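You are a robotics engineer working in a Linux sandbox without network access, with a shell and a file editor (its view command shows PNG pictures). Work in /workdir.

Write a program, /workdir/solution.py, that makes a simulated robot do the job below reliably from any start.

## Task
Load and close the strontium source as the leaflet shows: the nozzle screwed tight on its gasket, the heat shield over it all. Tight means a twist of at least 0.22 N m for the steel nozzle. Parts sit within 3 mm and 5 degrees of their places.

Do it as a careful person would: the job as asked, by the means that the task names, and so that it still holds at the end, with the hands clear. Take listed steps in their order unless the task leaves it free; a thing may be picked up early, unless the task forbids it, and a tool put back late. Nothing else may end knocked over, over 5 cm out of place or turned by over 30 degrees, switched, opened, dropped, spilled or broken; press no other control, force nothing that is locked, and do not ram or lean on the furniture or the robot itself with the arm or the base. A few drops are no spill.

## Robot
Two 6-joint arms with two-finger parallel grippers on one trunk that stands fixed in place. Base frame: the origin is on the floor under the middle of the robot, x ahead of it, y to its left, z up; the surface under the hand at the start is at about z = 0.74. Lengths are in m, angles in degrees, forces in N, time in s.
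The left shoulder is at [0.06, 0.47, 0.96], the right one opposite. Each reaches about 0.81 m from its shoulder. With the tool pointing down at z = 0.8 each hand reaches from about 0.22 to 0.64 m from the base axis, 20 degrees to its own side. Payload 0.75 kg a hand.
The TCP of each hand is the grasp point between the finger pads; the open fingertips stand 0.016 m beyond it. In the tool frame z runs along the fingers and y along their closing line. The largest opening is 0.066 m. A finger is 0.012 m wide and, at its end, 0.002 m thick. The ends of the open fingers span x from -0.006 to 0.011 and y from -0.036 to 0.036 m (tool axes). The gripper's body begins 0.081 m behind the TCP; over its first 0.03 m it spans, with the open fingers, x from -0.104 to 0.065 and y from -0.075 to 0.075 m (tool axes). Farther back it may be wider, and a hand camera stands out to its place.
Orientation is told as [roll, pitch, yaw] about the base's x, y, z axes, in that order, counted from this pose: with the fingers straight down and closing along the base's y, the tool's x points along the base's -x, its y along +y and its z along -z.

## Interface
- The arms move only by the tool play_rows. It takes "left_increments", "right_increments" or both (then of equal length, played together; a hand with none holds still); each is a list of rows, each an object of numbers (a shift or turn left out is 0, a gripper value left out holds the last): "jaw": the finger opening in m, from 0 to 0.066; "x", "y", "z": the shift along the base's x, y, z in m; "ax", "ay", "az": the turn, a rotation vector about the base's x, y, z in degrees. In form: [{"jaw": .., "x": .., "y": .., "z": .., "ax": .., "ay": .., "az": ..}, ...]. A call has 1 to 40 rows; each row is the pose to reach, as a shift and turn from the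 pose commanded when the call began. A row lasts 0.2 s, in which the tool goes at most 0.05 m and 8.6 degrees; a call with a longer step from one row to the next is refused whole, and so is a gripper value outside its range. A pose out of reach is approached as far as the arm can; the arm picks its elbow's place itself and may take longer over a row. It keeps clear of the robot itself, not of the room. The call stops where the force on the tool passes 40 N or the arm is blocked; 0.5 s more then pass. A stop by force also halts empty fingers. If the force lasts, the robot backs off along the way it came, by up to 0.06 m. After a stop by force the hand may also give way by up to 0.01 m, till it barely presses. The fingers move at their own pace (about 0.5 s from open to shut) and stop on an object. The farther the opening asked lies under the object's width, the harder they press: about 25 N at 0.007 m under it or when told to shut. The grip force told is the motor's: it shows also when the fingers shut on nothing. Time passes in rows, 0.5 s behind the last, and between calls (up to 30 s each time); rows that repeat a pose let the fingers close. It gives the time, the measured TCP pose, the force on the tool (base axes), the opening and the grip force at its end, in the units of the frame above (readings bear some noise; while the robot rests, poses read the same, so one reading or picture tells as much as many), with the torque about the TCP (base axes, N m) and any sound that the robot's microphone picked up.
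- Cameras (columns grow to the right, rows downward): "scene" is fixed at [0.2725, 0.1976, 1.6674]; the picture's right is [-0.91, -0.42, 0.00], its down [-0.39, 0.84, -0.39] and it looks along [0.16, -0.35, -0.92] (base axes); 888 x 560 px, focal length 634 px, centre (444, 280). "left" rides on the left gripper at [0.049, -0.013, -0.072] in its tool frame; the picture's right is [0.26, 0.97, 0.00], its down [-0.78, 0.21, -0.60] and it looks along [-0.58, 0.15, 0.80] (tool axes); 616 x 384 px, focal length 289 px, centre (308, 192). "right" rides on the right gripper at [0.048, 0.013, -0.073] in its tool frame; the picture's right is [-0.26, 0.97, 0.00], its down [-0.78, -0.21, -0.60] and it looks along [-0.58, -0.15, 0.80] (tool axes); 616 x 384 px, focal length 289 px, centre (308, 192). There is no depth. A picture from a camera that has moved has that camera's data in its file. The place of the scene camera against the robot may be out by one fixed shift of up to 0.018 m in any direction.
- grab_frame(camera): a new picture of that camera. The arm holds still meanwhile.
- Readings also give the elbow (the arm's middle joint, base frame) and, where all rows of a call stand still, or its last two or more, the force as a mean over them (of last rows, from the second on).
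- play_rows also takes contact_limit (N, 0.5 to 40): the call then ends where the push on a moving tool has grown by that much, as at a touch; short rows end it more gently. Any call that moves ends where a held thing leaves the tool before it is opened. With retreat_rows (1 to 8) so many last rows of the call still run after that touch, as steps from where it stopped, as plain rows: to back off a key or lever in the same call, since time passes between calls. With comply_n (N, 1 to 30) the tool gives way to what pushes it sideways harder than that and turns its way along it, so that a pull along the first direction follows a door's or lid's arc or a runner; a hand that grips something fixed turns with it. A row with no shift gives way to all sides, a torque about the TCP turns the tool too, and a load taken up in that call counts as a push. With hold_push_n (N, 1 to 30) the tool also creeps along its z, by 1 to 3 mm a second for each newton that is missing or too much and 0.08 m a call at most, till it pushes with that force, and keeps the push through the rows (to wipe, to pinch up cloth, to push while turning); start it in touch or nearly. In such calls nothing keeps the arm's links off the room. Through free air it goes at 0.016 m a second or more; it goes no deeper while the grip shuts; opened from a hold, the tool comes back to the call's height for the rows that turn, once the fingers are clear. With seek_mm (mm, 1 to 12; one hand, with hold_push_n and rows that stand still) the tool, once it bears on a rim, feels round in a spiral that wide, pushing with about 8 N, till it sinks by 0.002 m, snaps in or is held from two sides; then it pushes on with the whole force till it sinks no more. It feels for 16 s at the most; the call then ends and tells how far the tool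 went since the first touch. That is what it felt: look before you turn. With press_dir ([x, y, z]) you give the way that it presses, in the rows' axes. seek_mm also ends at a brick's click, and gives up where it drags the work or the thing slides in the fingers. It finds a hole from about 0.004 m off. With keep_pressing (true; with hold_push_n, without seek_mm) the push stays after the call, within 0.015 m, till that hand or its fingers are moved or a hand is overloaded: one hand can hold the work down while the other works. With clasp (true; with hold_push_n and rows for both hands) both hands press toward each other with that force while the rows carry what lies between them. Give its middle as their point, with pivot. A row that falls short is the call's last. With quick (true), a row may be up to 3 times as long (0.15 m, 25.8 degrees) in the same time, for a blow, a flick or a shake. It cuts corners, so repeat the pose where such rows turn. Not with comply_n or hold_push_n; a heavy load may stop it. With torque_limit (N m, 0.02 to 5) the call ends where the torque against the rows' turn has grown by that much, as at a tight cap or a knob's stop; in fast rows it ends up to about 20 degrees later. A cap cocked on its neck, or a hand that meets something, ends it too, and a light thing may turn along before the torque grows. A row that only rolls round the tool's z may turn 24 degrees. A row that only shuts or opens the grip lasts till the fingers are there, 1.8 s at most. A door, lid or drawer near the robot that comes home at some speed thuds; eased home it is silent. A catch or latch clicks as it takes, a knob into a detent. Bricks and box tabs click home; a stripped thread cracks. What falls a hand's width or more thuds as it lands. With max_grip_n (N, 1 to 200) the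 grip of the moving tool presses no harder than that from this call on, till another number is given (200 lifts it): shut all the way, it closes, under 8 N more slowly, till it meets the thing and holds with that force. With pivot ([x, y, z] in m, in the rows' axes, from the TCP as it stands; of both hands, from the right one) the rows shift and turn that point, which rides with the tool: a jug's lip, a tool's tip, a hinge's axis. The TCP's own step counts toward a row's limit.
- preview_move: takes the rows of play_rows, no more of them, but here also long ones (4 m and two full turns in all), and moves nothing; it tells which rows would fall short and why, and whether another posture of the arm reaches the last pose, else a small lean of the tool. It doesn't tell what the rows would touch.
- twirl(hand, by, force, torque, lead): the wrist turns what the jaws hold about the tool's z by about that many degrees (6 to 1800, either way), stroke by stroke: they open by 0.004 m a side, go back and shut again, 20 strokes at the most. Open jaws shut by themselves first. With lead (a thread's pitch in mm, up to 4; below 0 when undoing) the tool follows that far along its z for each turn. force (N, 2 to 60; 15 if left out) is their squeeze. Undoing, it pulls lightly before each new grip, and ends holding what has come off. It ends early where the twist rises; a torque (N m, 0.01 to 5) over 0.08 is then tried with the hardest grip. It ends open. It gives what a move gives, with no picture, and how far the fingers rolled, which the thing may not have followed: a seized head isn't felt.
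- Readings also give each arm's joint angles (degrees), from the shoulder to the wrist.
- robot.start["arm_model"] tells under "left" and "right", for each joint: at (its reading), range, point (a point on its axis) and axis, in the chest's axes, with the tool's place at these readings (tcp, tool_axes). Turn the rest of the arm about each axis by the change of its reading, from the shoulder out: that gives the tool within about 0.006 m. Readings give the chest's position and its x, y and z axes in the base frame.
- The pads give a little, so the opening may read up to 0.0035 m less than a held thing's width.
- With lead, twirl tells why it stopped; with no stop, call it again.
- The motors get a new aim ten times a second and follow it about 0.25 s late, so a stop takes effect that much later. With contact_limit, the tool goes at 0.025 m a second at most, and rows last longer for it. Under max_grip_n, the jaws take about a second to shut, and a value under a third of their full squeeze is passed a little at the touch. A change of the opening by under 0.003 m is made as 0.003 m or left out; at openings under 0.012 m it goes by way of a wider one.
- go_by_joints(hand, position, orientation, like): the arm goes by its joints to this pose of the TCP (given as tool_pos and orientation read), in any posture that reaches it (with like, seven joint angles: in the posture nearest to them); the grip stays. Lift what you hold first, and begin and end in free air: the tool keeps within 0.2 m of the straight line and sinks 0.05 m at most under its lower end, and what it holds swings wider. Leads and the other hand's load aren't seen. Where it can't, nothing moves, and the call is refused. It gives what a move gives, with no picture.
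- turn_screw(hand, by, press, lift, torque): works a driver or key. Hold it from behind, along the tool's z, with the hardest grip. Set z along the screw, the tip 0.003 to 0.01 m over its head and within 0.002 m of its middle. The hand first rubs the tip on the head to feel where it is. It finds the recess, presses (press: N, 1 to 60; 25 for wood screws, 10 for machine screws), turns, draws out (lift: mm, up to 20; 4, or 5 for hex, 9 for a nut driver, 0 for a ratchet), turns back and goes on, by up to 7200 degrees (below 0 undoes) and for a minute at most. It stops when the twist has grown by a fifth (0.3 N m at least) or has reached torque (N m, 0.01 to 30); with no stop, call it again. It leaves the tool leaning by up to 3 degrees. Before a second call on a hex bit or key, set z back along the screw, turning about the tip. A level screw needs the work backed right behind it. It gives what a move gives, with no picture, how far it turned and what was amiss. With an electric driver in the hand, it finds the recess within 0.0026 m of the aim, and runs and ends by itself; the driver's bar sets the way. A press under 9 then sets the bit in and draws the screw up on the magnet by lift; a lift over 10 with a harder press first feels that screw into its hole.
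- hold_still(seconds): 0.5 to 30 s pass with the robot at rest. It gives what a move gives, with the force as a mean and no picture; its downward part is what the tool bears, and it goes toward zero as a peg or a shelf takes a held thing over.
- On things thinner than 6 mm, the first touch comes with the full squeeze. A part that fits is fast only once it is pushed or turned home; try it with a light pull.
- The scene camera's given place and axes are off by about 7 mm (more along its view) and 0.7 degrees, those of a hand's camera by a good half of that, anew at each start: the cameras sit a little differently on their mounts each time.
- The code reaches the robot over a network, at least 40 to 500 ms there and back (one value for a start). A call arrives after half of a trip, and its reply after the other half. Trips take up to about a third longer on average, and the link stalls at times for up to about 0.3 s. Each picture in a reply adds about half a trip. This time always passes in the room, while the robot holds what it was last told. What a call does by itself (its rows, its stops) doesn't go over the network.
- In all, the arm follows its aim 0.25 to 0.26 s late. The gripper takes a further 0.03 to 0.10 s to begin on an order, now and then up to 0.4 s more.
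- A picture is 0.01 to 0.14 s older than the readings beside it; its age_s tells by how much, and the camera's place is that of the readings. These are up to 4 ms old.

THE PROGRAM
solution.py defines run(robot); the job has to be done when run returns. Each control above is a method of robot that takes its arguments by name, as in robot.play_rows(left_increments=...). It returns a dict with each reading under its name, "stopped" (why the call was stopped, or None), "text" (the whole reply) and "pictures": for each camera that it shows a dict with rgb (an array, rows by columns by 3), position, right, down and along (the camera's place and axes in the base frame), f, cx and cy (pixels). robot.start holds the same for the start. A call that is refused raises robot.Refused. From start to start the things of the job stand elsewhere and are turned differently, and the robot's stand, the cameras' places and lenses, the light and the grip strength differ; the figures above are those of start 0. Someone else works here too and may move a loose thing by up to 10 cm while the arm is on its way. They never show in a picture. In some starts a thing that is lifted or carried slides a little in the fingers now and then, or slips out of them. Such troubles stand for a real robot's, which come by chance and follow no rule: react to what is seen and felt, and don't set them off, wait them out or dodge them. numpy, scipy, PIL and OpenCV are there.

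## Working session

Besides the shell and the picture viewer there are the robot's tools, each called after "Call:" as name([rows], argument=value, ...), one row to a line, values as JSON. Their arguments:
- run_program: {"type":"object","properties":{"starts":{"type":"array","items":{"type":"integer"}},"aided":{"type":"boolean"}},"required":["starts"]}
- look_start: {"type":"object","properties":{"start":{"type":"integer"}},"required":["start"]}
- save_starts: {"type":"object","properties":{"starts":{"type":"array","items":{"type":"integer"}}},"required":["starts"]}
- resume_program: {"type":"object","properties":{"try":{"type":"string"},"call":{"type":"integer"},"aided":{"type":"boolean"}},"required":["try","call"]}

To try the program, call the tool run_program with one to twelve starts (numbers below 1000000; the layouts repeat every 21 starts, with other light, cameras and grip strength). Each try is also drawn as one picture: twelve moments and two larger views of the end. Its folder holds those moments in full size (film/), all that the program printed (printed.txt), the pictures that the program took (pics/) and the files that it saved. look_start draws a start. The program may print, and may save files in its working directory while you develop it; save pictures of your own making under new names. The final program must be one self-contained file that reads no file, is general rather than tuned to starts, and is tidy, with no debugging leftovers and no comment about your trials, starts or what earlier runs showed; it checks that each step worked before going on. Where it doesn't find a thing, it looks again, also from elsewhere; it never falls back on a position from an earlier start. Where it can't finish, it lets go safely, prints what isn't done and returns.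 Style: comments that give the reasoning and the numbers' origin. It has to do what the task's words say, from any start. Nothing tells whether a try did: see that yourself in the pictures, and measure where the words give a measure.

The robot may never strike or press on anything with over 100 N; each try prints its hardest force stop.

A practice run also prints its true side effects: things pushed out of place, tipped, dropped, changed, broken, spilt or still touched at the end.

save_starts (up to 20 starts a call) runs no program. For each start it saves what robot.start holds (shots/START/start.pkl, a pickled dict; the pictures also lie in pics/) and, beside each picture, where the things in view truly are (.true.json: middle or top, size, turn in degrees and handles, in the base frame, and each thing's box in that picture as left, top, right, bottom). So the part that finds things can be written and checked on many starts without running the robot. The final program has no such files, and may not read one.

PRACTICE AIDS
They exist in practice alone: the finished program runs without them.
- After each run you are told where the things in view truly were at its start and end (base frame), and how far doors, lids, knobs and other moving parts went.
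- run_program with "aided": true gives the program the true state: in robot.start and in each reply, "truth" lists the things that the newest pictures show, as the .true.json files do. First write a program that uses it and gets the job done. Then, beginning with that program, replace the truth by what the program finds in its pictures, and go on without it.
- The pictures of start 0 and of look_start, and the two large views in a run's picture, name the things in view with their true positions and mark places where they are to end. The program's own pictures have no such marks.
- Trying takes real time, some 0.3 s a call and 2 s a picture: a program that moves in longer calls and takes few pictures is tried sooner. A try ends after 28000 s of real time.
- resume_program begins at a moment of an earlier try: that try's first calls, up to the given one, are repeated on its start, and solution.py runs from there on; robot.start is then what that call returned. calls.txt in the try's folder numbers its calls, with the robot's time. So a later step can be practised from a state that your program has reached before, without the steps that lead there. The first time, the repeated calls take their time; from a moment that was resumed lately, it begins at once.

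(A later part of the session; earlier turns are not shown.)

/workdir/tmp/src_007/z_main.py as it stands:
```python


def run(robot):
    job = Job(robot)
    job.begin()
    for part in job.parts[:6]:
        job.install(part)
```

```bash
cd /workdir && ls && wc -l src/*.py && cat build.sh && cat src/a_geom.py src/b_arm.py
```

```text
__pycache__
build.sh
dev.py
fake.py
lib0.py
pics
runs
shots
solution.py
src
start0
tmp
  168 src/a_geom.py
  196 src/b_arm.py
  353 src/c_vision.py
   52 src/d_calib.py
  250 src/e_parts.py
  185 src/f_room.py
  111 src/g_plan.py
  341 src/h_job.py
   31 src/hook.py
   54 src/z_exp1.py
   35 src/z_exp2.py
   34 src/z_exp3.py
   32 src/z_exp4.py
   11 src/z_main.py
 1853 total
#!/bin/sh
cd /workdir; cat src/[a-y]_*.py src/$1.py src/hook.py > solution.py; python3 -c "import ast;ast.parse(open('solution.py').read())"
import copy
import itertools
from functools import partial

import cv2
import numpy as np
from scipy.ndimage import map_coordinates
from scipy.sparse.csgraph import dijkstra
from scipy.spatial.transform import Rotation

MM = 0.001
DEG = np.pi / 180
UP = np.array([0.0, 0.0, 1.0])
TABLE = 0.74


class Trouble(Exception):
    """A step has gone wrong; the text says how."""


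class Stopped(Trouble):
    """The robot has ended a move early."""


# ---------------------------------------------------------------- geometry
# Poses are 4 x 4 matrices, lengths are in m and angles in radians.

def frame(place=(0, 0, 0), axes=None):
    pose = np.eye(4)
    pose[:3, 3] = place
    if axes is not None:
        pose[:3, :3] = axes
    return pose


def turn(vector):
    return cv2.Rodrigues(np.asarray(vector, float))[0]


def turn_of(axes):
    return Rotation.from_matrix(axes).as_rotvec()


def about_x(angle):
    c, s = np.cos(angle), np.sin(angle)
    return np.array([[1, 0, 0], [0, c, -s], [0, s, c]])


def about_y(angle):
    c, s = np.cos(angle), np.sin(angle)
    return np.array([[c, 0, s], [0, 1, 0], [-s, 0, c]])


def about_z(angle):
    c, s = np.cos(angle), np.sin(angle)
    return np.array([[c, -s, 0], [s, c, 0], [0, 0, 1]])


def invert(pose):
    return frame(-pose[:3, :3].T @ pose[:3, 3], pose[:3, :3].T)


def carry(pose, points):
    return np.asarray(points) @ pose[:3, :3].T + pose[:3, 3]


def shifted(pose, by):
    return frame(pose[:3, 3] + by, pose[:3, :3])


def nudged(pose, step):
    """The pose shifted by step[:3] and turned about its own origin by step[3:], in base axes."""
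    return frame(pose[:3, 3] + step[:3], turn(step[3:6]) @ pose[:3, :3])


def gap(start, end):
    """The step that nudges start into end."""
    return np.r_[end[:3, 3] - start[:3, 3], turn_of(end[:3, :3] @ start[:3, :3].T)]


def norm(vector):
    return np.linalg.norm(vector, axis=-1)


def unit(vector):
    return vector / np.maximum(norm(vector), 1e-12)[..., None]


def wrap(angle):
    return (angle + np.pi) % (2 * np.pi) - np.pi


def level(azimuth):
    return np.array([np.cos(azimuth), np.sin(azimuth), 0.0])


def bearing(vector):
    return np.arctan2(vector[1], vector[0])


def tilt_of(pose):
    return np.arccos(np.clip(pose[2, 2], -1, 1))


def righted(pose):
    """The pose turned upright by the shortest way."""
    return nudged(pose, np.r_[0, 0, 0, unit(np.cross(pose[:3, 2], UP)) * tilt_of(pose)])


def spread_about(pose, pivot, sigmas):
    """The covariance of a nudge of the pose, from sigmas of shifts along and turns about a pivot frame's axes."""
    axes = pivot[:3, :3]
    effect = np.block([[axes, np.cross(axes.T, pose[:3, 3] - pivot[:3, 3]).T], [np.zeros((3, 3)), axes]]) * sigmas
    return effect @ effect.T


# -------------------------------------------------------------- kinematics
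# Link lengths, shoulder places and ranges are those of robot.start["arm_model"]. Six joints move:
# waist, shoulder, elbow, forearm roll, wrist pitch, wrist roll. The left arm reads its waist and its
# rolls with the opposite sign; here both arms count them alike.

SIDE = {"left": 1, "right": -1}
SHOULDER = {name: np.array([0.06, 0.47 * side, 0.96]) for name, side in SIDE.items()}
UPPER_ARM, CRANK = np.hypot(0.06, 0.3), np.arctan2(0.06, 0.3)
FOREARM, HAND = 0.3, 0.1997
DOWN = np.diag([-1.0, 1.0, -1.0])
FLANGE = np.array([[0.0, 0, 1], [0, 1, 0], [-1, 0, 0]])


def tool_axes(azimuth, lean):
    """Fingers closing level, tips leaning from straight down toward the azimuth."""
    return about_z(azimuth) @ about_y(-lean) @ DOWN


def elbow_of(name, joints):
    return SHOULDER[name] + about_z(joints[0]) @ about_y(joints[1] + CRANK)[:, 2] * UPPER_ARM


def forward(name, joints):
    forearm = about_z(joints[0]) @ about_y(joints[1] + joints[2] - np.pi / 2)
    axes = forearm @ about_x(joints[3]) @ about_y(joints[4]) @ about_x(joints[5]) @ FLANGE
    return frame(elbow_of(name, joints) + forearm[:, 0] * FOREARM + axes[:, 2] * HAND, axes)


def inverse(name, pose):
    """Joints for a tool pose (elbow up, wrist bent down); out of reach, those of the stretched arm."""
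    wrist = pose[:3, 3] - pose[:3, 2] * HAND - SHOULDER[name]
    span = min(norm(wrist), UPPER_ARM + FOREARM - 1e-6)
    rise = np.arccos((UPPER_ARM ** 2 + span ** 2 - FOREARM ** 2) / (2 * UPPER_ARM * span))
    bend = np.arccos((UPPER_ARM ** 2 + FOREARM ** 2 - span ** 2) / (2 * UPPER_ARM * FOREARM))
    waist = bearing(wrist)
    shoulder = np.arctan2(norm(wrist[:2]), wrist[2]) - rise - CRANK
    elbow = np.pi - bend + CRANK
    rest = (about_z(waist) @ about_y(shoulder + elbow - np.pi / 2)).T @ pose[:3, :3] @ FLANGE.T
    return np.array([waist, shoulder, elbow, np.arctan2(rest[1, 0], -rest[2, 0]),
                     np.arccos(np.clip(rest[0, 0], -1, 1)), np.arctan2(rest[0, 1], rest[0, 2])])


def jacobian(name, joints):
    here = forward(name, joints)
    return np.array([gap(here, forward(name, joints + step)) for step in np.eye(6) * 1e-5]).T / 1e-5


def ease(joints):
    """How far (radians) a posture is from the ends of the ranges, a straight elbow and a straight wrist."""
    low = np.array([-120, -60, 27, -150, 14, -168]) * DEG
    high = np.array([120, 67, 160, 150, 120, 168]) * DEG
    return min((joints - low).min(), (high - joints).min())


# ------------------------------------------------------------------ motion

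OPEN = 0.066
# How much each joint is used to aim a part sideways, and a safe share of its dead band to skip when it
# turns round. Forearm roll and wrist pitch have the least friction for their lever.
AIMING = np.array([0.1, 0, 0.1, 1, 1, 0]) ** 2
SLACK = np.array([0, 0, 0, 0.08, 0.15, 0]) * DEG


class Friction:
    """A Kalman filter for how far each joint's aim must lead the joint to move it.

    Friction holds a joint until its aim leaves a dead band. The state is the shift and turn between the
    commanded pose and this program's idea of it (6), the bands' middles (6) and their half widths (6).
    The starting values are typical ones from stepping the joints to and fro; every move refines them.
    """

    def __init__(self, name):
        self.name = name
        self.state = np.r_[0, 0, 5 * MM, 0, 0, 0, np.array([0, -1.1, -0.2, 0, -0.1, 0]) * DEG,
                           np.array([0.15, 1.3, 0.45, 0.2, 0.25, 0.2]) * DEG]
        self.doubt = np.diag(np.r_[[4 * MM] * 3, [0.8 * DEG] * 3, np.array([0.1, 0.6, 0.5, 0.2, 0.3, 0.1]) * DEG,
                                   np.array([0.1, 0.3, 0.2, 0.15, 0.15, 0.15]) * DEG] ** 2)

    def slope(self, joints, way):
        spin = np.eye(6)
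        spin[3:, 3:] = forward(self.name, joints)[:3, :3]
        return np.hstack([-np.linalg.solve(jacobian(self.name, joints), spin), np.eye(6), np.diag(way)])

    def lead(self, joints, way):
        """The lead at which the joints go this way (+1 or -1 each)."""
        return self.slope(joints, way) @ self.state

    def unsettle(self, amount):
        """Sag and friction change with posture and load; amount 1 stands for a wholly new posture."""
        drift = np.r_[np.zeros(6), 0.15, 0.7, 0.7, 0.2, 0.35, 0.15, 0.04, 0.2, 0.12, 0.05, 0.06, 0.04] * DEG
        self.doubt += np.diag(drift ** 2) * min(amount, 1)

    def lose_aim(self):
        self.state[:6] = 0
        self.doubt[:6], self.doubt[:, :6] = 0, 0
        self.doubt[:6, :6] = np.diag([8 * MM] * 3 + [1.5 * DEG] * 3) ** 2

    def learn(self, joints, way, lead, noise):
        """Joints that have just moved freely rest at the edge of their bands."""
        moved = way != 0
        slope = self.slope(joints, way)[moved]
        gain = self.doubt @ slope.T @ np.linalg.inv(slope @ self.doubt @ slope.T + np.diag(noise[moved] ** 2))
        self.state += gain @ (lead[moved] - slope @ self.state)
        self.doubt -= gain @ slope @ self.doubt


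class Arm:
    """One arm: its readings, its calibration and moves that allow for the joints' friction."""

    def __init__(self, robot, name):
        self.robot, self.name = robot, name
        self.zero = np.zeros(6)                  # true joint angle minus its reading
        self.friction = Friction(name)
        self.take(robot.start)
        self.aim = forward(name, self.joints)    # the pose last commanded, which rows count from
        self.jaw = self.width
        self.given_mount = invert(self.aim) @ View(robot.start["pictures"][name]).pose
        self.mount = self.given_mount            # the camera in the tool frame
        self.part = self.hold = None             # the part in the fingers, and its pose in the tool frame

    def take(self, reply):
        """Keep this arm's readings. The joints are worked out from the tool's pose, which has more digits."""
        name = self.name
        axes = Rotation.from_euler("xyz", reply[name + "_orientation"], degrees=True).as_matrix() @ DOWN
        self.joints = inverse(name, frame(reply[name + "_tool_pos"], axes))
        self.force = np.array(reply[name + "_wrist_force"])
        self.torque = np.array(reply[name + "_wrist_torque"])
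        self.width = reply[name + "_width"]
        self.squeeze = reply[name + "_finger_force"]
        self.reply = reply

    @property
    def pose(self):
        """Where the tool truly is."""
        return self.pose_at(self.joints)

    @property
    def lead(self):
        """How far each joint's aim is ahead of its reading."""
        return wrap(inverse(self.name, self.aim) - self.joints)

    def pose_at(self, joints):
        return forward(self.name, joints + self.zero)

    def joints_for(self, pose):
        return inverse(self.name, pose) - self.zero

    def play(self, aims, jaw=None, **options):
        """Command these joint aims, a row each; steps too long for a row are cut up."""
        poses, last = [], inverse(self.name, self.aim)
        for aim in aims:
            count = 1
            while True:
                part = [forward(self.name, last + (aim - last) * (k + 1) / count) for k in range(count)]
                steps = np.array([gap(a, b) for a, b in zip([poses[-1] if poses else self.aim] + part, part)])
                if norm(steps[:, :3]).max() < 0.048 and norm(steps[:, 3:]).max() < 8.3 * DEG:
                    break
                count += 1
            poses += part
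            last = aim
        if jaw is not None:
            self.jaw = float(np.clip(jaw, 0, OPEN))
        while poses:
            # A call takes 40 rows, and its rotation vectors must stay well under half a turn.
            steps = [gap(self.aim, pose) for pose in poses[:40]]
            count = next((k for k, step in enumerate(steps) if norm(step[3:]) > 150 * DEG), len(steps))
            rows = [dict(zip(("x", "y", "z", "ax", "ay", "az"), np.r_[step[:3], step[3:] / DEG].tolist()))
                    for step in steps[:count]]
            if jaw is not None:
                rows[0]["jaw"] = self.jaw
            self.take(self.robot.play_rows(**{self.name + "_increments": rows}, **options))
            if self.reply["stopped"]:
                self.aim = forward(self.name, self.joints)
                self.friction.lose_aim()
                LOG('STOP', self.reply["stopped"])
                raise Stopped("the %s arm was %s" % (self.name, self.reply["stopped"]))
            self.aim, poses = poses[count - 1], poses[count:]

    def follow(self, path, jaw=None, free=True, rest=1, **options):
        """Move through these joint readings. Each joint's aim leads it by its dead band, in the way it goes."""
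        start, lead = self.joints, self.lead
        aims, anchor, way, run = [], start.copy(), np.zeros(6), np.zeros(6)
        for joints in path:
            step = np.where(np.abs(joints - anchor) > 0.02 * DEG, joints - anchor, 0)
            run = np.where(step * way < 0, 0, run) + np.abs(step)
            way, anchor = np.where(step != 0, np.sign(step), way), anchor + step
            before, lead = lead, np.where(way != 0, self.friction.lead(joints, way), lead)
            if not aims and len(path) > 1 and np.abs(lead - before).max() > 0.5 * DEG:
                aims.append(start + lead)        # cross the bands first, so that all joints set off together
            aims.append(joints + lead)
        self.play(aims + aims[-1:] * rest, jaw, **options)
        self.friction.unsettle(np.abs(self.joints - start).max() / (40 * DEG))
        if free:
            went = ((self.joints - start) * way > 0.1 * DEG) | (run > 1.5 * DEG)
            speed = np.abs(path[-1] - (path[-2] if len(path) > 1 else start))
            self.friction.learn(self.joints, way * went, self.lead, 0.04 * DEG + 0.03 * speed)

    def move(self, poses, step, **options):
        """Go through these tool poses in straight lines, by about one step a row."""
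        path = []
        for start, end in zip([self.pose] + poses, poses):
            way = gap(start, end)
            count = int(max(1, np.ceil(norm(way[:3]) / step), np.ceil(norm(way[3:]) / (6 * DEG))))
            path += [self.joints_for(nudged(start, way * (k + 1) / count)) for k in range(count)]
        self.follow(path, **options)

    def thread(self, point, mouth, depth):
        """Lower a point of the tool through a mouth just below it, until it is that deep or meets something.

        From rest the joints stick and then jump, the heavy ones by a millimetre or more. So the light wrist
        joints do the aiming, and the shoulder alone, whose arc is nearly upright here, does the lowering.
        """
        way, stalled = np.zeros(6), 0
        falling = self.friction.lead(self.joints, np.ones(6))[1]     # the lead at which the shoulder goes down
        step = np.eye(6)[1] * max(falling - 0.5 * DEG - self.lead[1], 0)
        for _ in range(60):
            tip, slope = carry(self.pose, point), jacobian(self.name, self.joints + self.zero)
            lever = slope[:3] + np.cross(slope[3:].T, tip - self.pose[:3, 3]).T
            over = tip[2] - mouth[2]
            off = (mouth + lever[:, 1] / lever[2, 1] * max(over, 0) - tip)[:2]
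            if over > 1 * MM:
                falling = max(falling, self.lead[1])
            # Leading by 0.8 degrees more than in free air, the shoulder presses with about 3 N.
            pressing = self.lead[1] > falling + 0.8 * DEG
            stalled += pressing
            LOG('        over %.1f off' % (over / MM), (off / MM).round(2), 'lead %.2f' % ((self.lead[1] - falling) / DEG), self.force)
            if over < -depth or stalled > 4:
                return
            if norm(off) > 0.15 * MM:
                shift = unit(off) * np.clip(norm(off), 0.3 * MM, 0.8 * MM)
                aiming = AIMING * (np.linalg.solve(lever[:2] * AIMING @ lever[:2].T, shift) @ lever[:2])
                before, way = way, np.where(np.abs(aiming) * norm(lever.T) > 0.12 * MM, np.sign(aiming), way)
                step += aiming + SLACK * (way - before)
            if not pressing and (norm(off) < 0.35 * MM or not 0 < over < 4.5 * MM):
                step[1] += 0.13 * DEG
            self.play([inverse(self.name, self.aim) + step])
            step = np.zeros(6)

    def grip(self, force):
        self.set_jaw(0, max_grip_n=force)

    def set_jaw(self, jaw, **options):
        self.play([inverse(self.name, self.aim)] * 2, jaw, **options)

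    def look(self):
        view = View(self.robot.grab_frame(camera=self.name)["pictures"][self.name], self)
        self.joints = view.joints.copy()         # the picture's readings are the newest
        return view
```

```bash
cd /workdir && cat src/h_job.py src/z_main.py src/hook.py
```

```text
# --------------------------------------------------------------------- job

# Views of the source for each arm's calibration: swing from the line to its shoulder, lean and sideways tilt
# (degrees), distance (m) and finger opening (m). They differ enough to tell the joints' offsets apart.
CALIBRATION_VIEWS = [(0, 10, 0, 0.24, OPEN), (35, 15, 6, 0.2, 0.04), (-35, 15, -6, 0.2, OPEN),
                     (-15, 35, 6, 0.18, 0.04), (20, 30, -6, 0.16, OPEN), (0, 5, 0, 0.16, OPEN)]
# Where a part is aimed, beside the measured mouth of its seat, at the first try and at the later ones.
SEARCH = np.array([(0, 0, 0), (0, 0, 0), (0.6, 0, 0), (-0.3, 0.5, 0), (-0.3, -0.5, 0)]) * MM


class Job:
    def __init__(self, robot):
        self.robot = robot
        self.arms = [Arm(robot, name) for name in SIDE]
        self.parts = make_parts()
        self.crucible, self.slug, self.gasket, self.nozzle, self.shield = self.parts[2:]
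        self.room = Room(self.arms, self.parts)
        self.scene_error = np.zeros(3)           # from where the scene camera puts things to where they are
        self.seated = []

    # ---- finding things

    def scene(self):
        for arm in self.arms:
            self.room.park(arm)
        return View(self.robot.grab_frame(camera="scene")["pictures"]["scene"]).moved(frame(self.scene_error))

    def begin(self):
        """Find source, leaflet and parts, and calibrate the arms."""
        room = self.room
        for arm in self.arms:
            # The hands start high over the table, and the way to their parking places leads up and back.
            goal = arm.joints_for(PARKED[arm.name])
            arm.follow(list(np.linspace(arm.joints, goal, int(np.abs(goal - arm.joints).max() / (6 * DEG)) + 2)[1:]), rest=2)
        for _ in range(3):
            view = self.scene()
            room.source, score = source_from_above(view)
            if score > 0.4:
                break
        room.leaflet = find_leaflet(view, room.source)[1]
        self.survey(view)
        from_above = room.source[:3, 3]
        self.calibrate()
        self.scene_error = (room.source[:3, 3] - from_above) * [1, 1, 0]
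        room.leaflet = shifted(room.leaflet, self.scene_error)
        for part in self.parts:
            part.pose = None
        LOG('scene error', self.scene_error / MM)

    def search(self, view, part):
        """Matches (score, pose), best first, of a loose part anywhere on this job's mat."""
        room, centre = self.room, np.r_[self.room.source[:2, 3], TABLE]
        view, others = room.screened(view, part), [one for one in self.parts if one is not part and one.pose is not None]

        def allowed(places):
            x, y, _ = (places - centre).T
            on_mat = (x > -0.25) & (y > -0.34) & (y < 0.38) & (np.hypot(x, y) > FLANGE_RADIUS)
            return on_mat & view.shows(places) & ~room.behind_leaflet(places, view.eye)

        if part is self.slug and not part.handled:
            score, block = find_block(view, part, centre, 0.45, allowed)
            if block is None:
                return []
            room.stands[part] = [[*carry(block, [x, 0, 0])[:2], 24 * MM, TABLE + 22 * MM] for x in np.linspace(-60, 60, 6) * MM]
            return [(score, block @ frame(SLUG_HOLE))]
        # At first the nozzle lies, the gasket is on its peg and the rest stand; later they may have fallen.
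        rests = [(PEG_SHOULDER if part is self.gasket else 0, part is self.nozzle)]
        if part.handled:
            rests += [(0, False)] if part in (self.gasket, self.nozzle) else [(0, True)]
        matches = [match for height, lying in rests for match in find_part(view, part, centre + height * UP, 0.45, lying, allowed)
                   if all(norm(part.middle(match[1]) - one.middle(one.pose)) > 0.9 * (part.radius + one.radius) for one in others)]
        return sorted(matches, key=lambda match: -match[0])

    def survey(self, view):
        """Bring the loose parts' places up to date from a scene picture, beginning with those easiest to tell."""
        grain, lost = view.grain(1.0), []
        for part in [self.shield, self.gasket, *self.parts[:2], self.slug, self.crucible, self.nozzle]:
            if part not in self.seated and (part.pose is None or best_match(view, part, [part.pose], 0.01, grain)[0] < 0.6 * part.score):
                part.pose = None
                lost.append(part)
        for part in lost:
            matches = [pose for score, pose in self.search(view, part) if score > 0.15
                       and all(norm(pose[:3, 3] - place) > 0.02 for place in part.not_at)]
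            if matches:
                self.note(part, matches[0])
                part.score = best_match(view, part, [part.pose], 0.01, grain)[0]
                LOG('   survey', part.name, (part.pose[:3, 3] / MM).round(), 'tilt %d score %.2f' % (tilt_of(part.pose) / DEG, part.score))

    def note(self, part, pose):
        part.pose = pose
        if part is self.gasket and pose[2, 3] > TABLE + PEG_SHOULDER / 2 and part not in self.seated:
            PEG.pose = frame([*pose[:2, 3], TABLE])
            self.room.stands[part] = PEG.posts()

    def calibrate(self):
        room = self.room
        calibration = Calibration(self.arms, room.source)
        for arm in self.arms:
            good, located = 0, False
            for swing, lean, tilt, distance, jaw in CALIBRATION_VIEWS * 2:
                target = room.source[:3, 3]
                azimuth = bearing(target - SHOULDER[arm.name]) + swing * DEG
                room.visit(arm, target, azimuth, lean * DEG, distance, tilt * DEG, jaw)
                view = arm.look()
                fingers = fit_fingers(view, search=not located)
                if fingers.share > 0.6:
                    located = True
                    calibration.add(view, fingers, fingers=True)
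                    calibration.solve()
                    view.refresh()
                fit = fit_shape([view], source_shape, calibration.source, [5 * MM] * 3 + [2 * DEG] * 3, (8, 6, 4, 3, 2, 2))
                if fit.share < 0.7:
                    fit = first_source_fit(view, calibration.source)
                LOG(arm.name, 'fingers %.2f source %.2f' % (fingers.share, fit.share), (gap(calibration.source, fit.pose) / ([MM] * 3 + [DEG] * 3)).round(2))
                if fit.share > 0.6:
                    good += 1
                    calibration.add(view, fit)
                    calibration.solve()
                    room.source = calibration.source
                if good >= len(CALIBRATION_VIEWS) and located:
                    break
            if good < 4 or not located:
                raise Trouble("the %s camera cannot be calibrated on the source" % arm.name)
            room.park(arm)
        LOG('cal', room.source[:3, 3], [(arm.zero / DEG).round(2) for arm in self.arms])

    def anchored(self, view, part):
        """A hand camera's view for measuring a part, with the last fraction of a millimetre taken from the source."""
        source = self.room.source
        fit = fit_shape([self.room.screened(view, None)], source_shape, source,
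                        spread_about(source, frame(view.eye), [0.7 * MM] * 3 + [0.25 * DEG] * 3), (4, 3, 2, 2))
        LOG('      anchor', view.arm.name, 'share %.2f n %d' % (fit.share, fit.count), (gap(source, fit.pose) / ([MM] * 3 + [DEG] * 3)).round(2))
        if fit.share > 0.5 and fit.count > 40:
            view = view.moved(source @ invert(fit.pose))
        return self.room.screened(view, part)

    # ---- taking a part

    def sight(self, arm, part, views, reach):
        """Look at a resting part once more and fit it in all these views."""
        views.append(self.room.screened(arm.look(), part))
        score, fit = fit_resting(views[-1:], part, part.pose, reach)
        KEEP('sight', views[-1], (part.name, fit.pose))
        LOG('   sight', part.name, 'score %.2f share %.2f' % (score, fit.share), (gap(part.pose, fit.pose)[:3] / MM).round(1))
        if score < 0.42:
            part.not_at.append(part.pose[:3, 3])
            part.pose = None
            raise Trouble("the %s is not where it was seen" % part.name)
        if len(views) > 1:
            if norm(part.middle(fit.pose) - part.middle(part.pose)) > 6 * MM:
                del views[:-1]                   # it has been moved since the earlier views
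            score, fit = fit_resting(views, part, fit.pose, 4 * MM)
            LOG('     both score %.2f share %.2f' % (score, fit.share), (fit.place / MM).round(1))
        self.note(part, fit.pose)

    def take(self, part, seat):
        """Pick a part up, after a look from the side and one along the way in. Gives the arm that holds it."""
        room, views = self.room, []
        arm, tool, hold = plan_grasp(room, part, seat, self.arms)
        middle = part.middle(part.pose)
        outward = bearing(middle - SHOULDER[arm.name])
        facing = bearing(np.cross(tool[:3, 1], UP))
        across = min((facing + side * 65 * DEG + flip for side in (-1, 1) for flip in (0, np.pi)), key=lambda az: abs(wrap(az - outward)))
        room.visit(arm, middle, across, 15 * DEG, 0.15 + 2 * part.radius)
        self.sight(arm, part, views, 0.03)
        for _ in range(3):
            before = part.pose
            arm, tool, hold = plan_grasp(room, part, seat, self.arms)
            room.park(room.other(arm))
            room.travel(arm, backed(tool), jaw=OPEN)
            self.sight(arm, part, views, 0.02)
            if norm(part.middle(before) - part.middle(part.pose)) < 5 * MM and before[:3, 2] @ part.pose[:3, 2] > 0.98:
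                break
        else:
            raise Trouble("the %s does not keep its place" % part.name)
        # The same grasp on the part as it was last measured.
        swing = turn(np.cross(before[:3, 2], part.pose[:3, 2]))
        tool = frame(part.pose[:3, 3], swing) @ frame(-before[:3, 3]) @ tool
        arm.move([backed(tool, 0.025)], 0.008, jaw=part.grip_width + TAKING_ROOM)
        arm.move([tool], 0.004, rest=2)
        LOG('   at grasp', (tool[:3, :3].T @ gap(tool, arm.pose)[:3] / MM).round(1), (gap(tool, arm.pose)[3:] / DEG).round(1))
        part.handled, part.not_at = True, []
        arm.grip(part.grip_force)
        LOG('   gripped', arm.width, arm.squeeze)
        arm.part, arm.hold, part.pose = part, hold, None
        self.check_grip(arm)
        arm.move([shifted(arm.pose, 0.02 * UP)], 0.004, free=False, rest=0)
        arm.move([shifted(arm.pose, (BACK_OFF - 0.02) * UP)], 0.008)
        self.check_grip(arm)
        return arm

    @staticmethod
    def check_grip(arm):
        # The pads give, so the opening reads up to 3.5 mm less than the part's width.
        if not -5 * MM < arm.width - arm.part.grip_width < 2.5 * MM:
            raise Trouble("the %s is not in the fingers" % arm.part.name)

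    # ---- seating a part

    def measure(self, arm):
        """Where the held part is, seen by its own hand's camera and by the other hand's from the side."""
        part = arm.part
        self.check_grip(arm)
        views = [self.anchored(one.look(), part) for one in (self.room.other(arm), arm)]
        score, fit = fit_held(views, part, arm.pose, arm.hold)
        for view in views:
            KEEP('held', view, (part.name, fit.pose))
        LOG('   held score %.2f share %.2f n %d' % (score, fit.share, fit.count), 'moved', (arm.pose[:3, :3].T @ gap(arm.pose @ arm.hold, fit.pose)[:3] / MM).round(2),
            (arm.pose[:3, :3].T @ gap(arm.pose @ arm.hold, fit.pose)[3:] / DEG).round(1), 'force', arm.force)
        LOG('     truth', TRUE(part, fit.pose, self.room.source))
        if fit.share < 0.4:
            raise Trouble("the %s cannot be made out in the fingers" % part.name)
        arm.hold = invert(arm.pose) @ fit.pose
        return fit.pose

    def observe(self, arm, seat, tool):
        """Bring the other hand's camera to where it sees the seat from the side, clear of the tool's way."""
        observer, target = self.room.other(arm), seat.at(seat.gate)
        outward, facing = bearing(target - SHOULDER[observer.name]), bearing(np.cross(tool[:3, 1], UP))
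        across = min((facing + 90 * DEG, facing - 90 * DEG), key=lambda az: abs(wrap(az - outward)))
        azimuth = outward + np.clip(wrap(across - outward), -25 * DEG, 25 * DEG)
        self.room.visit(observer, target, azimuth, 40 * DEG, 0.15 + 1.5 * arm.part.radius, coming=[tool, backed(tool)])

    def insert(self, arm, seat):
        room, part = self.room, arm.part
        tool = plan_seating(room, arm, part, arm.hold, seat)[1]
        if tool is None:
            raise Trouble("the %s cannot be seated as it is held" % part.name)
        release = (tool @ arm.hold)[2, 3]
        room.travel(arm, shifted(tool, (seat.clear + 0.025 - release) * UP))
        self.observe(arm, seat, tool)

        def upright(height):
            """The tool's pose that holds the part upright over its seat."""
            return frame(seat.at(height), righted(arm.pose @ arm.hold)[:3, :3]) @ invert(arm.hold)

        pose = self.measure(arm)
        arm.move([upright(seat.clear + 0.015), upright(seat.gate + 8 * MM)], 3 * MM, rest=2)
        for search in SEARCH:
            pose = self.measure(arm)
            if tilt_of(pose) > 1.5 * DEG or norm(pose[:3, 3] - seat.at(seat.gate + 7 * MM)) > 4 * MM:
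                arm.move([upright(seat.gate + 14 * MM), upright(seat.gate + 8 * MM)], 2 * MM, rest=2)
                self.measure(arm)
            arm.thread(arm.hold[:3, 3], seat.at(seat.gate) + search, 3.5 * MM)
            pose = self.measure(arm)
            off, depth = norm(pose[:2, 3] - seat.place[:2]), seat.gate - pose[2, 3]
            LOG('   off', ((pose[:2, 3] - seat.place[:2]) / MM).round(2), 'depth %.1f tilt %.1f' % (depth / MM, tilt_of(pose) / DEG))
            if depth > seat.bite and off < seat.play:
                break
            arm.move([shifted(arm.pose, (depth + 9 * MM) * UP)], 3 * MM, free=False)
        else:
            raise Trouble("the %s does not go in" % part.name)
        for height in np.linspace(pose[2, 3], release, int(max(pose[2, 3] - release + 0.011, 0) / 0.012) + 1)[1:]:
            arm.move([upright(height)], 2.5 * MM, free=False, rest=2)
            LOG('   down', (((arm.pose @ arm.hold)[:3, 3] - seat.at(height)) / MM).round(1), 'left %.1f' % ((height - seat.place[2]) / MM), arm.force)
        self.let_go(arm)

    def let_go(self, arm):
        part = arm.part
        part.pose, arm.part = arm.pose @ arm.hold, None
        arm.set_jaw(part.grip_width + LEAVING_ROOM)
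        arm.move([backed(arm.pose)], 0.006, free=False)

    def verify(self, observer, part, seat):
        """Whether the part sits at its seat."""
        view = self.anchored(observer.look(), part)
        score, fit = best_fit([view], part, [frame(seat.place)], np.outer(np.arange(-15, 30) * MM, UP),
                              lambda pose: spread_about(pose, frame(seat.at(seat.gate)), [0.5 * MM, 0.5 * MM, 3 * MM, 2 * DEG, 2 * DEG, 0.1 * DEG]))
        KEEP('seated', view, (part.name, fit.pose))
        LOG('   verify score %.2f share %.2f' % (score, fit.share), ((fit.place - seat.place) / MM).round(1), 'tilt %.1f' % (tilt_of(fit.pose) / DEG))
        LOG('     truth', TRUE(part, fit.pose, self.room.source))
        part.pose = frame(seat.at(fit.place[2]) if part is self.nozzle else seat.place)
        return True

    def seat_of(self, part):
        """The depths were measured on seated parts."""
        source = self.room.source
        top, neck = source[2, 3], source[2, 3] + NECK_HEIGHT
        clear = max([neck] + [one.pose[2, 3] + one.length for one in self.seated])
        if part in self.parts[:2]:
            return Seat(carry(source, HOLES[self.parts.index(part)] - 32 * MM * UP), top, clear)
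        crucible = top - 20 * MM
        rim = crucible + self.crucible.length
        height, *rest = {self.crucible: (crucible, neck), self.slug: (crucible + 3.5 * MM, rim), self.gasket: (neck, rim),
                         self.nozzle: (neck - 2 * MM, neck + self.gasket.length, -1 * MM),
                         self.shield: (top - BODY_HEIGHT, top, 2 * MM, 4 * MM)}[part]
        return Seat([*source[:2, 3], height], rest[0], clear, *rest[1:])

    def tighten(self):
        room, part = self.room, self.nozzle
        for arm in self.arms:
            room.park(arm)
        arm, tools = plan_strokes(room, part, self.arms)
        LOG('== tighten', arm.name, len(tools), 'lean %.0f' % (180 - tilt_of(tools[0]) / DEG))
        KEEP('state', None, SNAP(self))
        room.travel(arm, backed(tools[0]), jaw=part.grip_width + TAKING_ROOM)
        arm.move([tools[0]], 0.005, rest=2)
        tight = 0
        for stroke in range(16):
            arm.grip(20)
            LOG('   grip', arm.width, arm.squeeze, 'twist %.2f' % (arm.torque @ arm.pose[:3, 2]), arm.force, (gap(tools[0], arm.pose)[:3] / MM).round(1))
            try:
                arm.follow([arm.joints_for(shifted(tool, -1.5 * MM * UP)) for tool in tools[1:]], free=False, torque_limit=0.3)
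            except Stopped:
                tight += 1
            LOG('   turned', (gap(tools[-1], arm.pose) / ([MM] * 3 + [DEG] * 3)).round(1), 'twist %.2f' % (arm.torque @ arm.pose[:3, 2]), arm.force, arm.torque)
            arm.set_jaw(part.grip_width + TAKING_ROOM)
            view = self.anchored(arm.look(), part)
            score, fit = best_fit([view], part, [part.pose], np.outer(np.arange(-6, 7) * MM, UP),
                                  lambda pose: spread_about(pose, pose, [0.7 * MM, 0.7 * MM, 3 * MM, 2 * DEG, 2 * DEG, 0.1 * DEG]))
            KEEP('seated', view, (part.name, fit.pose))
            LOG('     seen %.2f %.2f' % (score, fit.share), ((fit.place - room.source[:3, 3]) / MM).round(1), 'truth', TRUE(part, fit.pose, room.source))
            if tight > 1:
                break
            if fit.share > 0.4:
                sunk = np.clip(fit.place[2] - part.pose[2, 3], -2 * MM, 2 * MM) * UP
                part.pose, tools = shifted(part.pose, sunk), [shifted(tool, sunk) for tool in tools]
            at = int(np.argmin([norm(gap(tool, arm.pose)[3:]) for tool in tools]))
            arm.follow([arm.joints_for(tool) for tool in tools[at::-1]], rest=2)
        arm.move([backed(arm.pose)], 0.006, free=False)

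    def install(self, part):
        LOG('==', part.name)
        KEEP('state', None, SNAP(self))
        seat = self.seat_of(part)
        for _ in range(3):
            self.survey(self.scene())
            try:
                if part.pose is None:
                    raise Trouble("the %s is not to be seen" % part.name)
                arm = self.take(part, seat)
                break
            except Trouble as trouble:
                LOG('TROUBLE', trouble)
                if any(arm.part for arm in self.arms):
                    raise
        self.insert(arm, seat)
        self.verify(self.room.other(arm), part, seat)
        self.seated.append(part)


def run(robot):
    job = Job(robot)
    job.begin()
    for part in job.parts:
        job.install(part)
        if part is job.nozzle:
            job.tighten()
    for arm in job.arms:
        job.room.park(arm)

import pickle as _pk,traceback as _tb
_L=[];_K=[];_CALLS=[]
np.set_printoptions(suppress=True,precision=4,linewidth=200)
def LOG(*a): _L.append('[%d] '%len(_CALLS)+' '.join(str(x) for x in a))
def KEEP(tag,v,extra=None):
    _K.append(dict(tag=tag,extra=extra,call=len(_CALLS),**({} if v is None else dict(pose=v.pose,arm=v.arm.name if v.arm else None,joints=getattr(v,'joints',None),width=getattr(v,'width',None),tool=getattr(v,'tool',None)))))
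def SNAP(J):
    return _pk.dumps(dict(arms=[dict({k:v for k,v in vars(a).items() if k in('zero','aim','jaw','mount','given_mount','hold')},fr=vars(a.friction),part=a.part and a.part.name) for a in J.arms],
      parts=[{k:v for k,v in vars(p).items() if k in('pose','score','not_at','handled')} for p in J.parts],source=J.room.source,leaflet=J.room.leaflet,stands={p.name:v for p,v in J.room.stands.items()},err=J.scene_error,seated=[p.name for p in J.seated]))
def TRUE(part,pose,source):
    T=[t for c in _CALLS[-2:] for t in c[2].get('truth',[]) if t['name'].endswith(part.name.split()[-1]) and 'centre' in t]
    if not T: return None
    c=carry(pose,part.length/2*UP);t=min(T[::-1],key=lambda t:round(norm(np.array(t['centre'])-c),2))
    return 'c %s z %s tilt %s yaw %s minus fit %s'%(t['centre'],t.get('foot_top_z'),t.get('tilt'),t.get('yaw'),((np.array(t['centre'])-c)/MM).round(1))
class _Spy:
    def __init__(s,r): s._r=r;s.start=r.start;s.Refused=r.Refused
    def __getattr__(s,n):
        f=getattr(s._r,n)
        def g(**k):
            o=f(**k)
            q=dict(o)
            if 'pictures' in q: q['pictures']={c:{**p,'rgb':cv2.imencode('.png',p['rgb'])[1]} for c,p in q['pictures'].items()}
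            _CALLS.append((n,k,q));return o
        return g
_run=run
def run(robot):
    try: _run(_Spy(robot))
    except Exception: print(_tb.format_exc()[-200:]);LOG(_tb.format_exc())
    finally:
        open('log.txt','w').write('\n'.join(_L)+'\n');_pk.dump((robot.start,_CALLS,_K),open('log.pkl','wb'))
```

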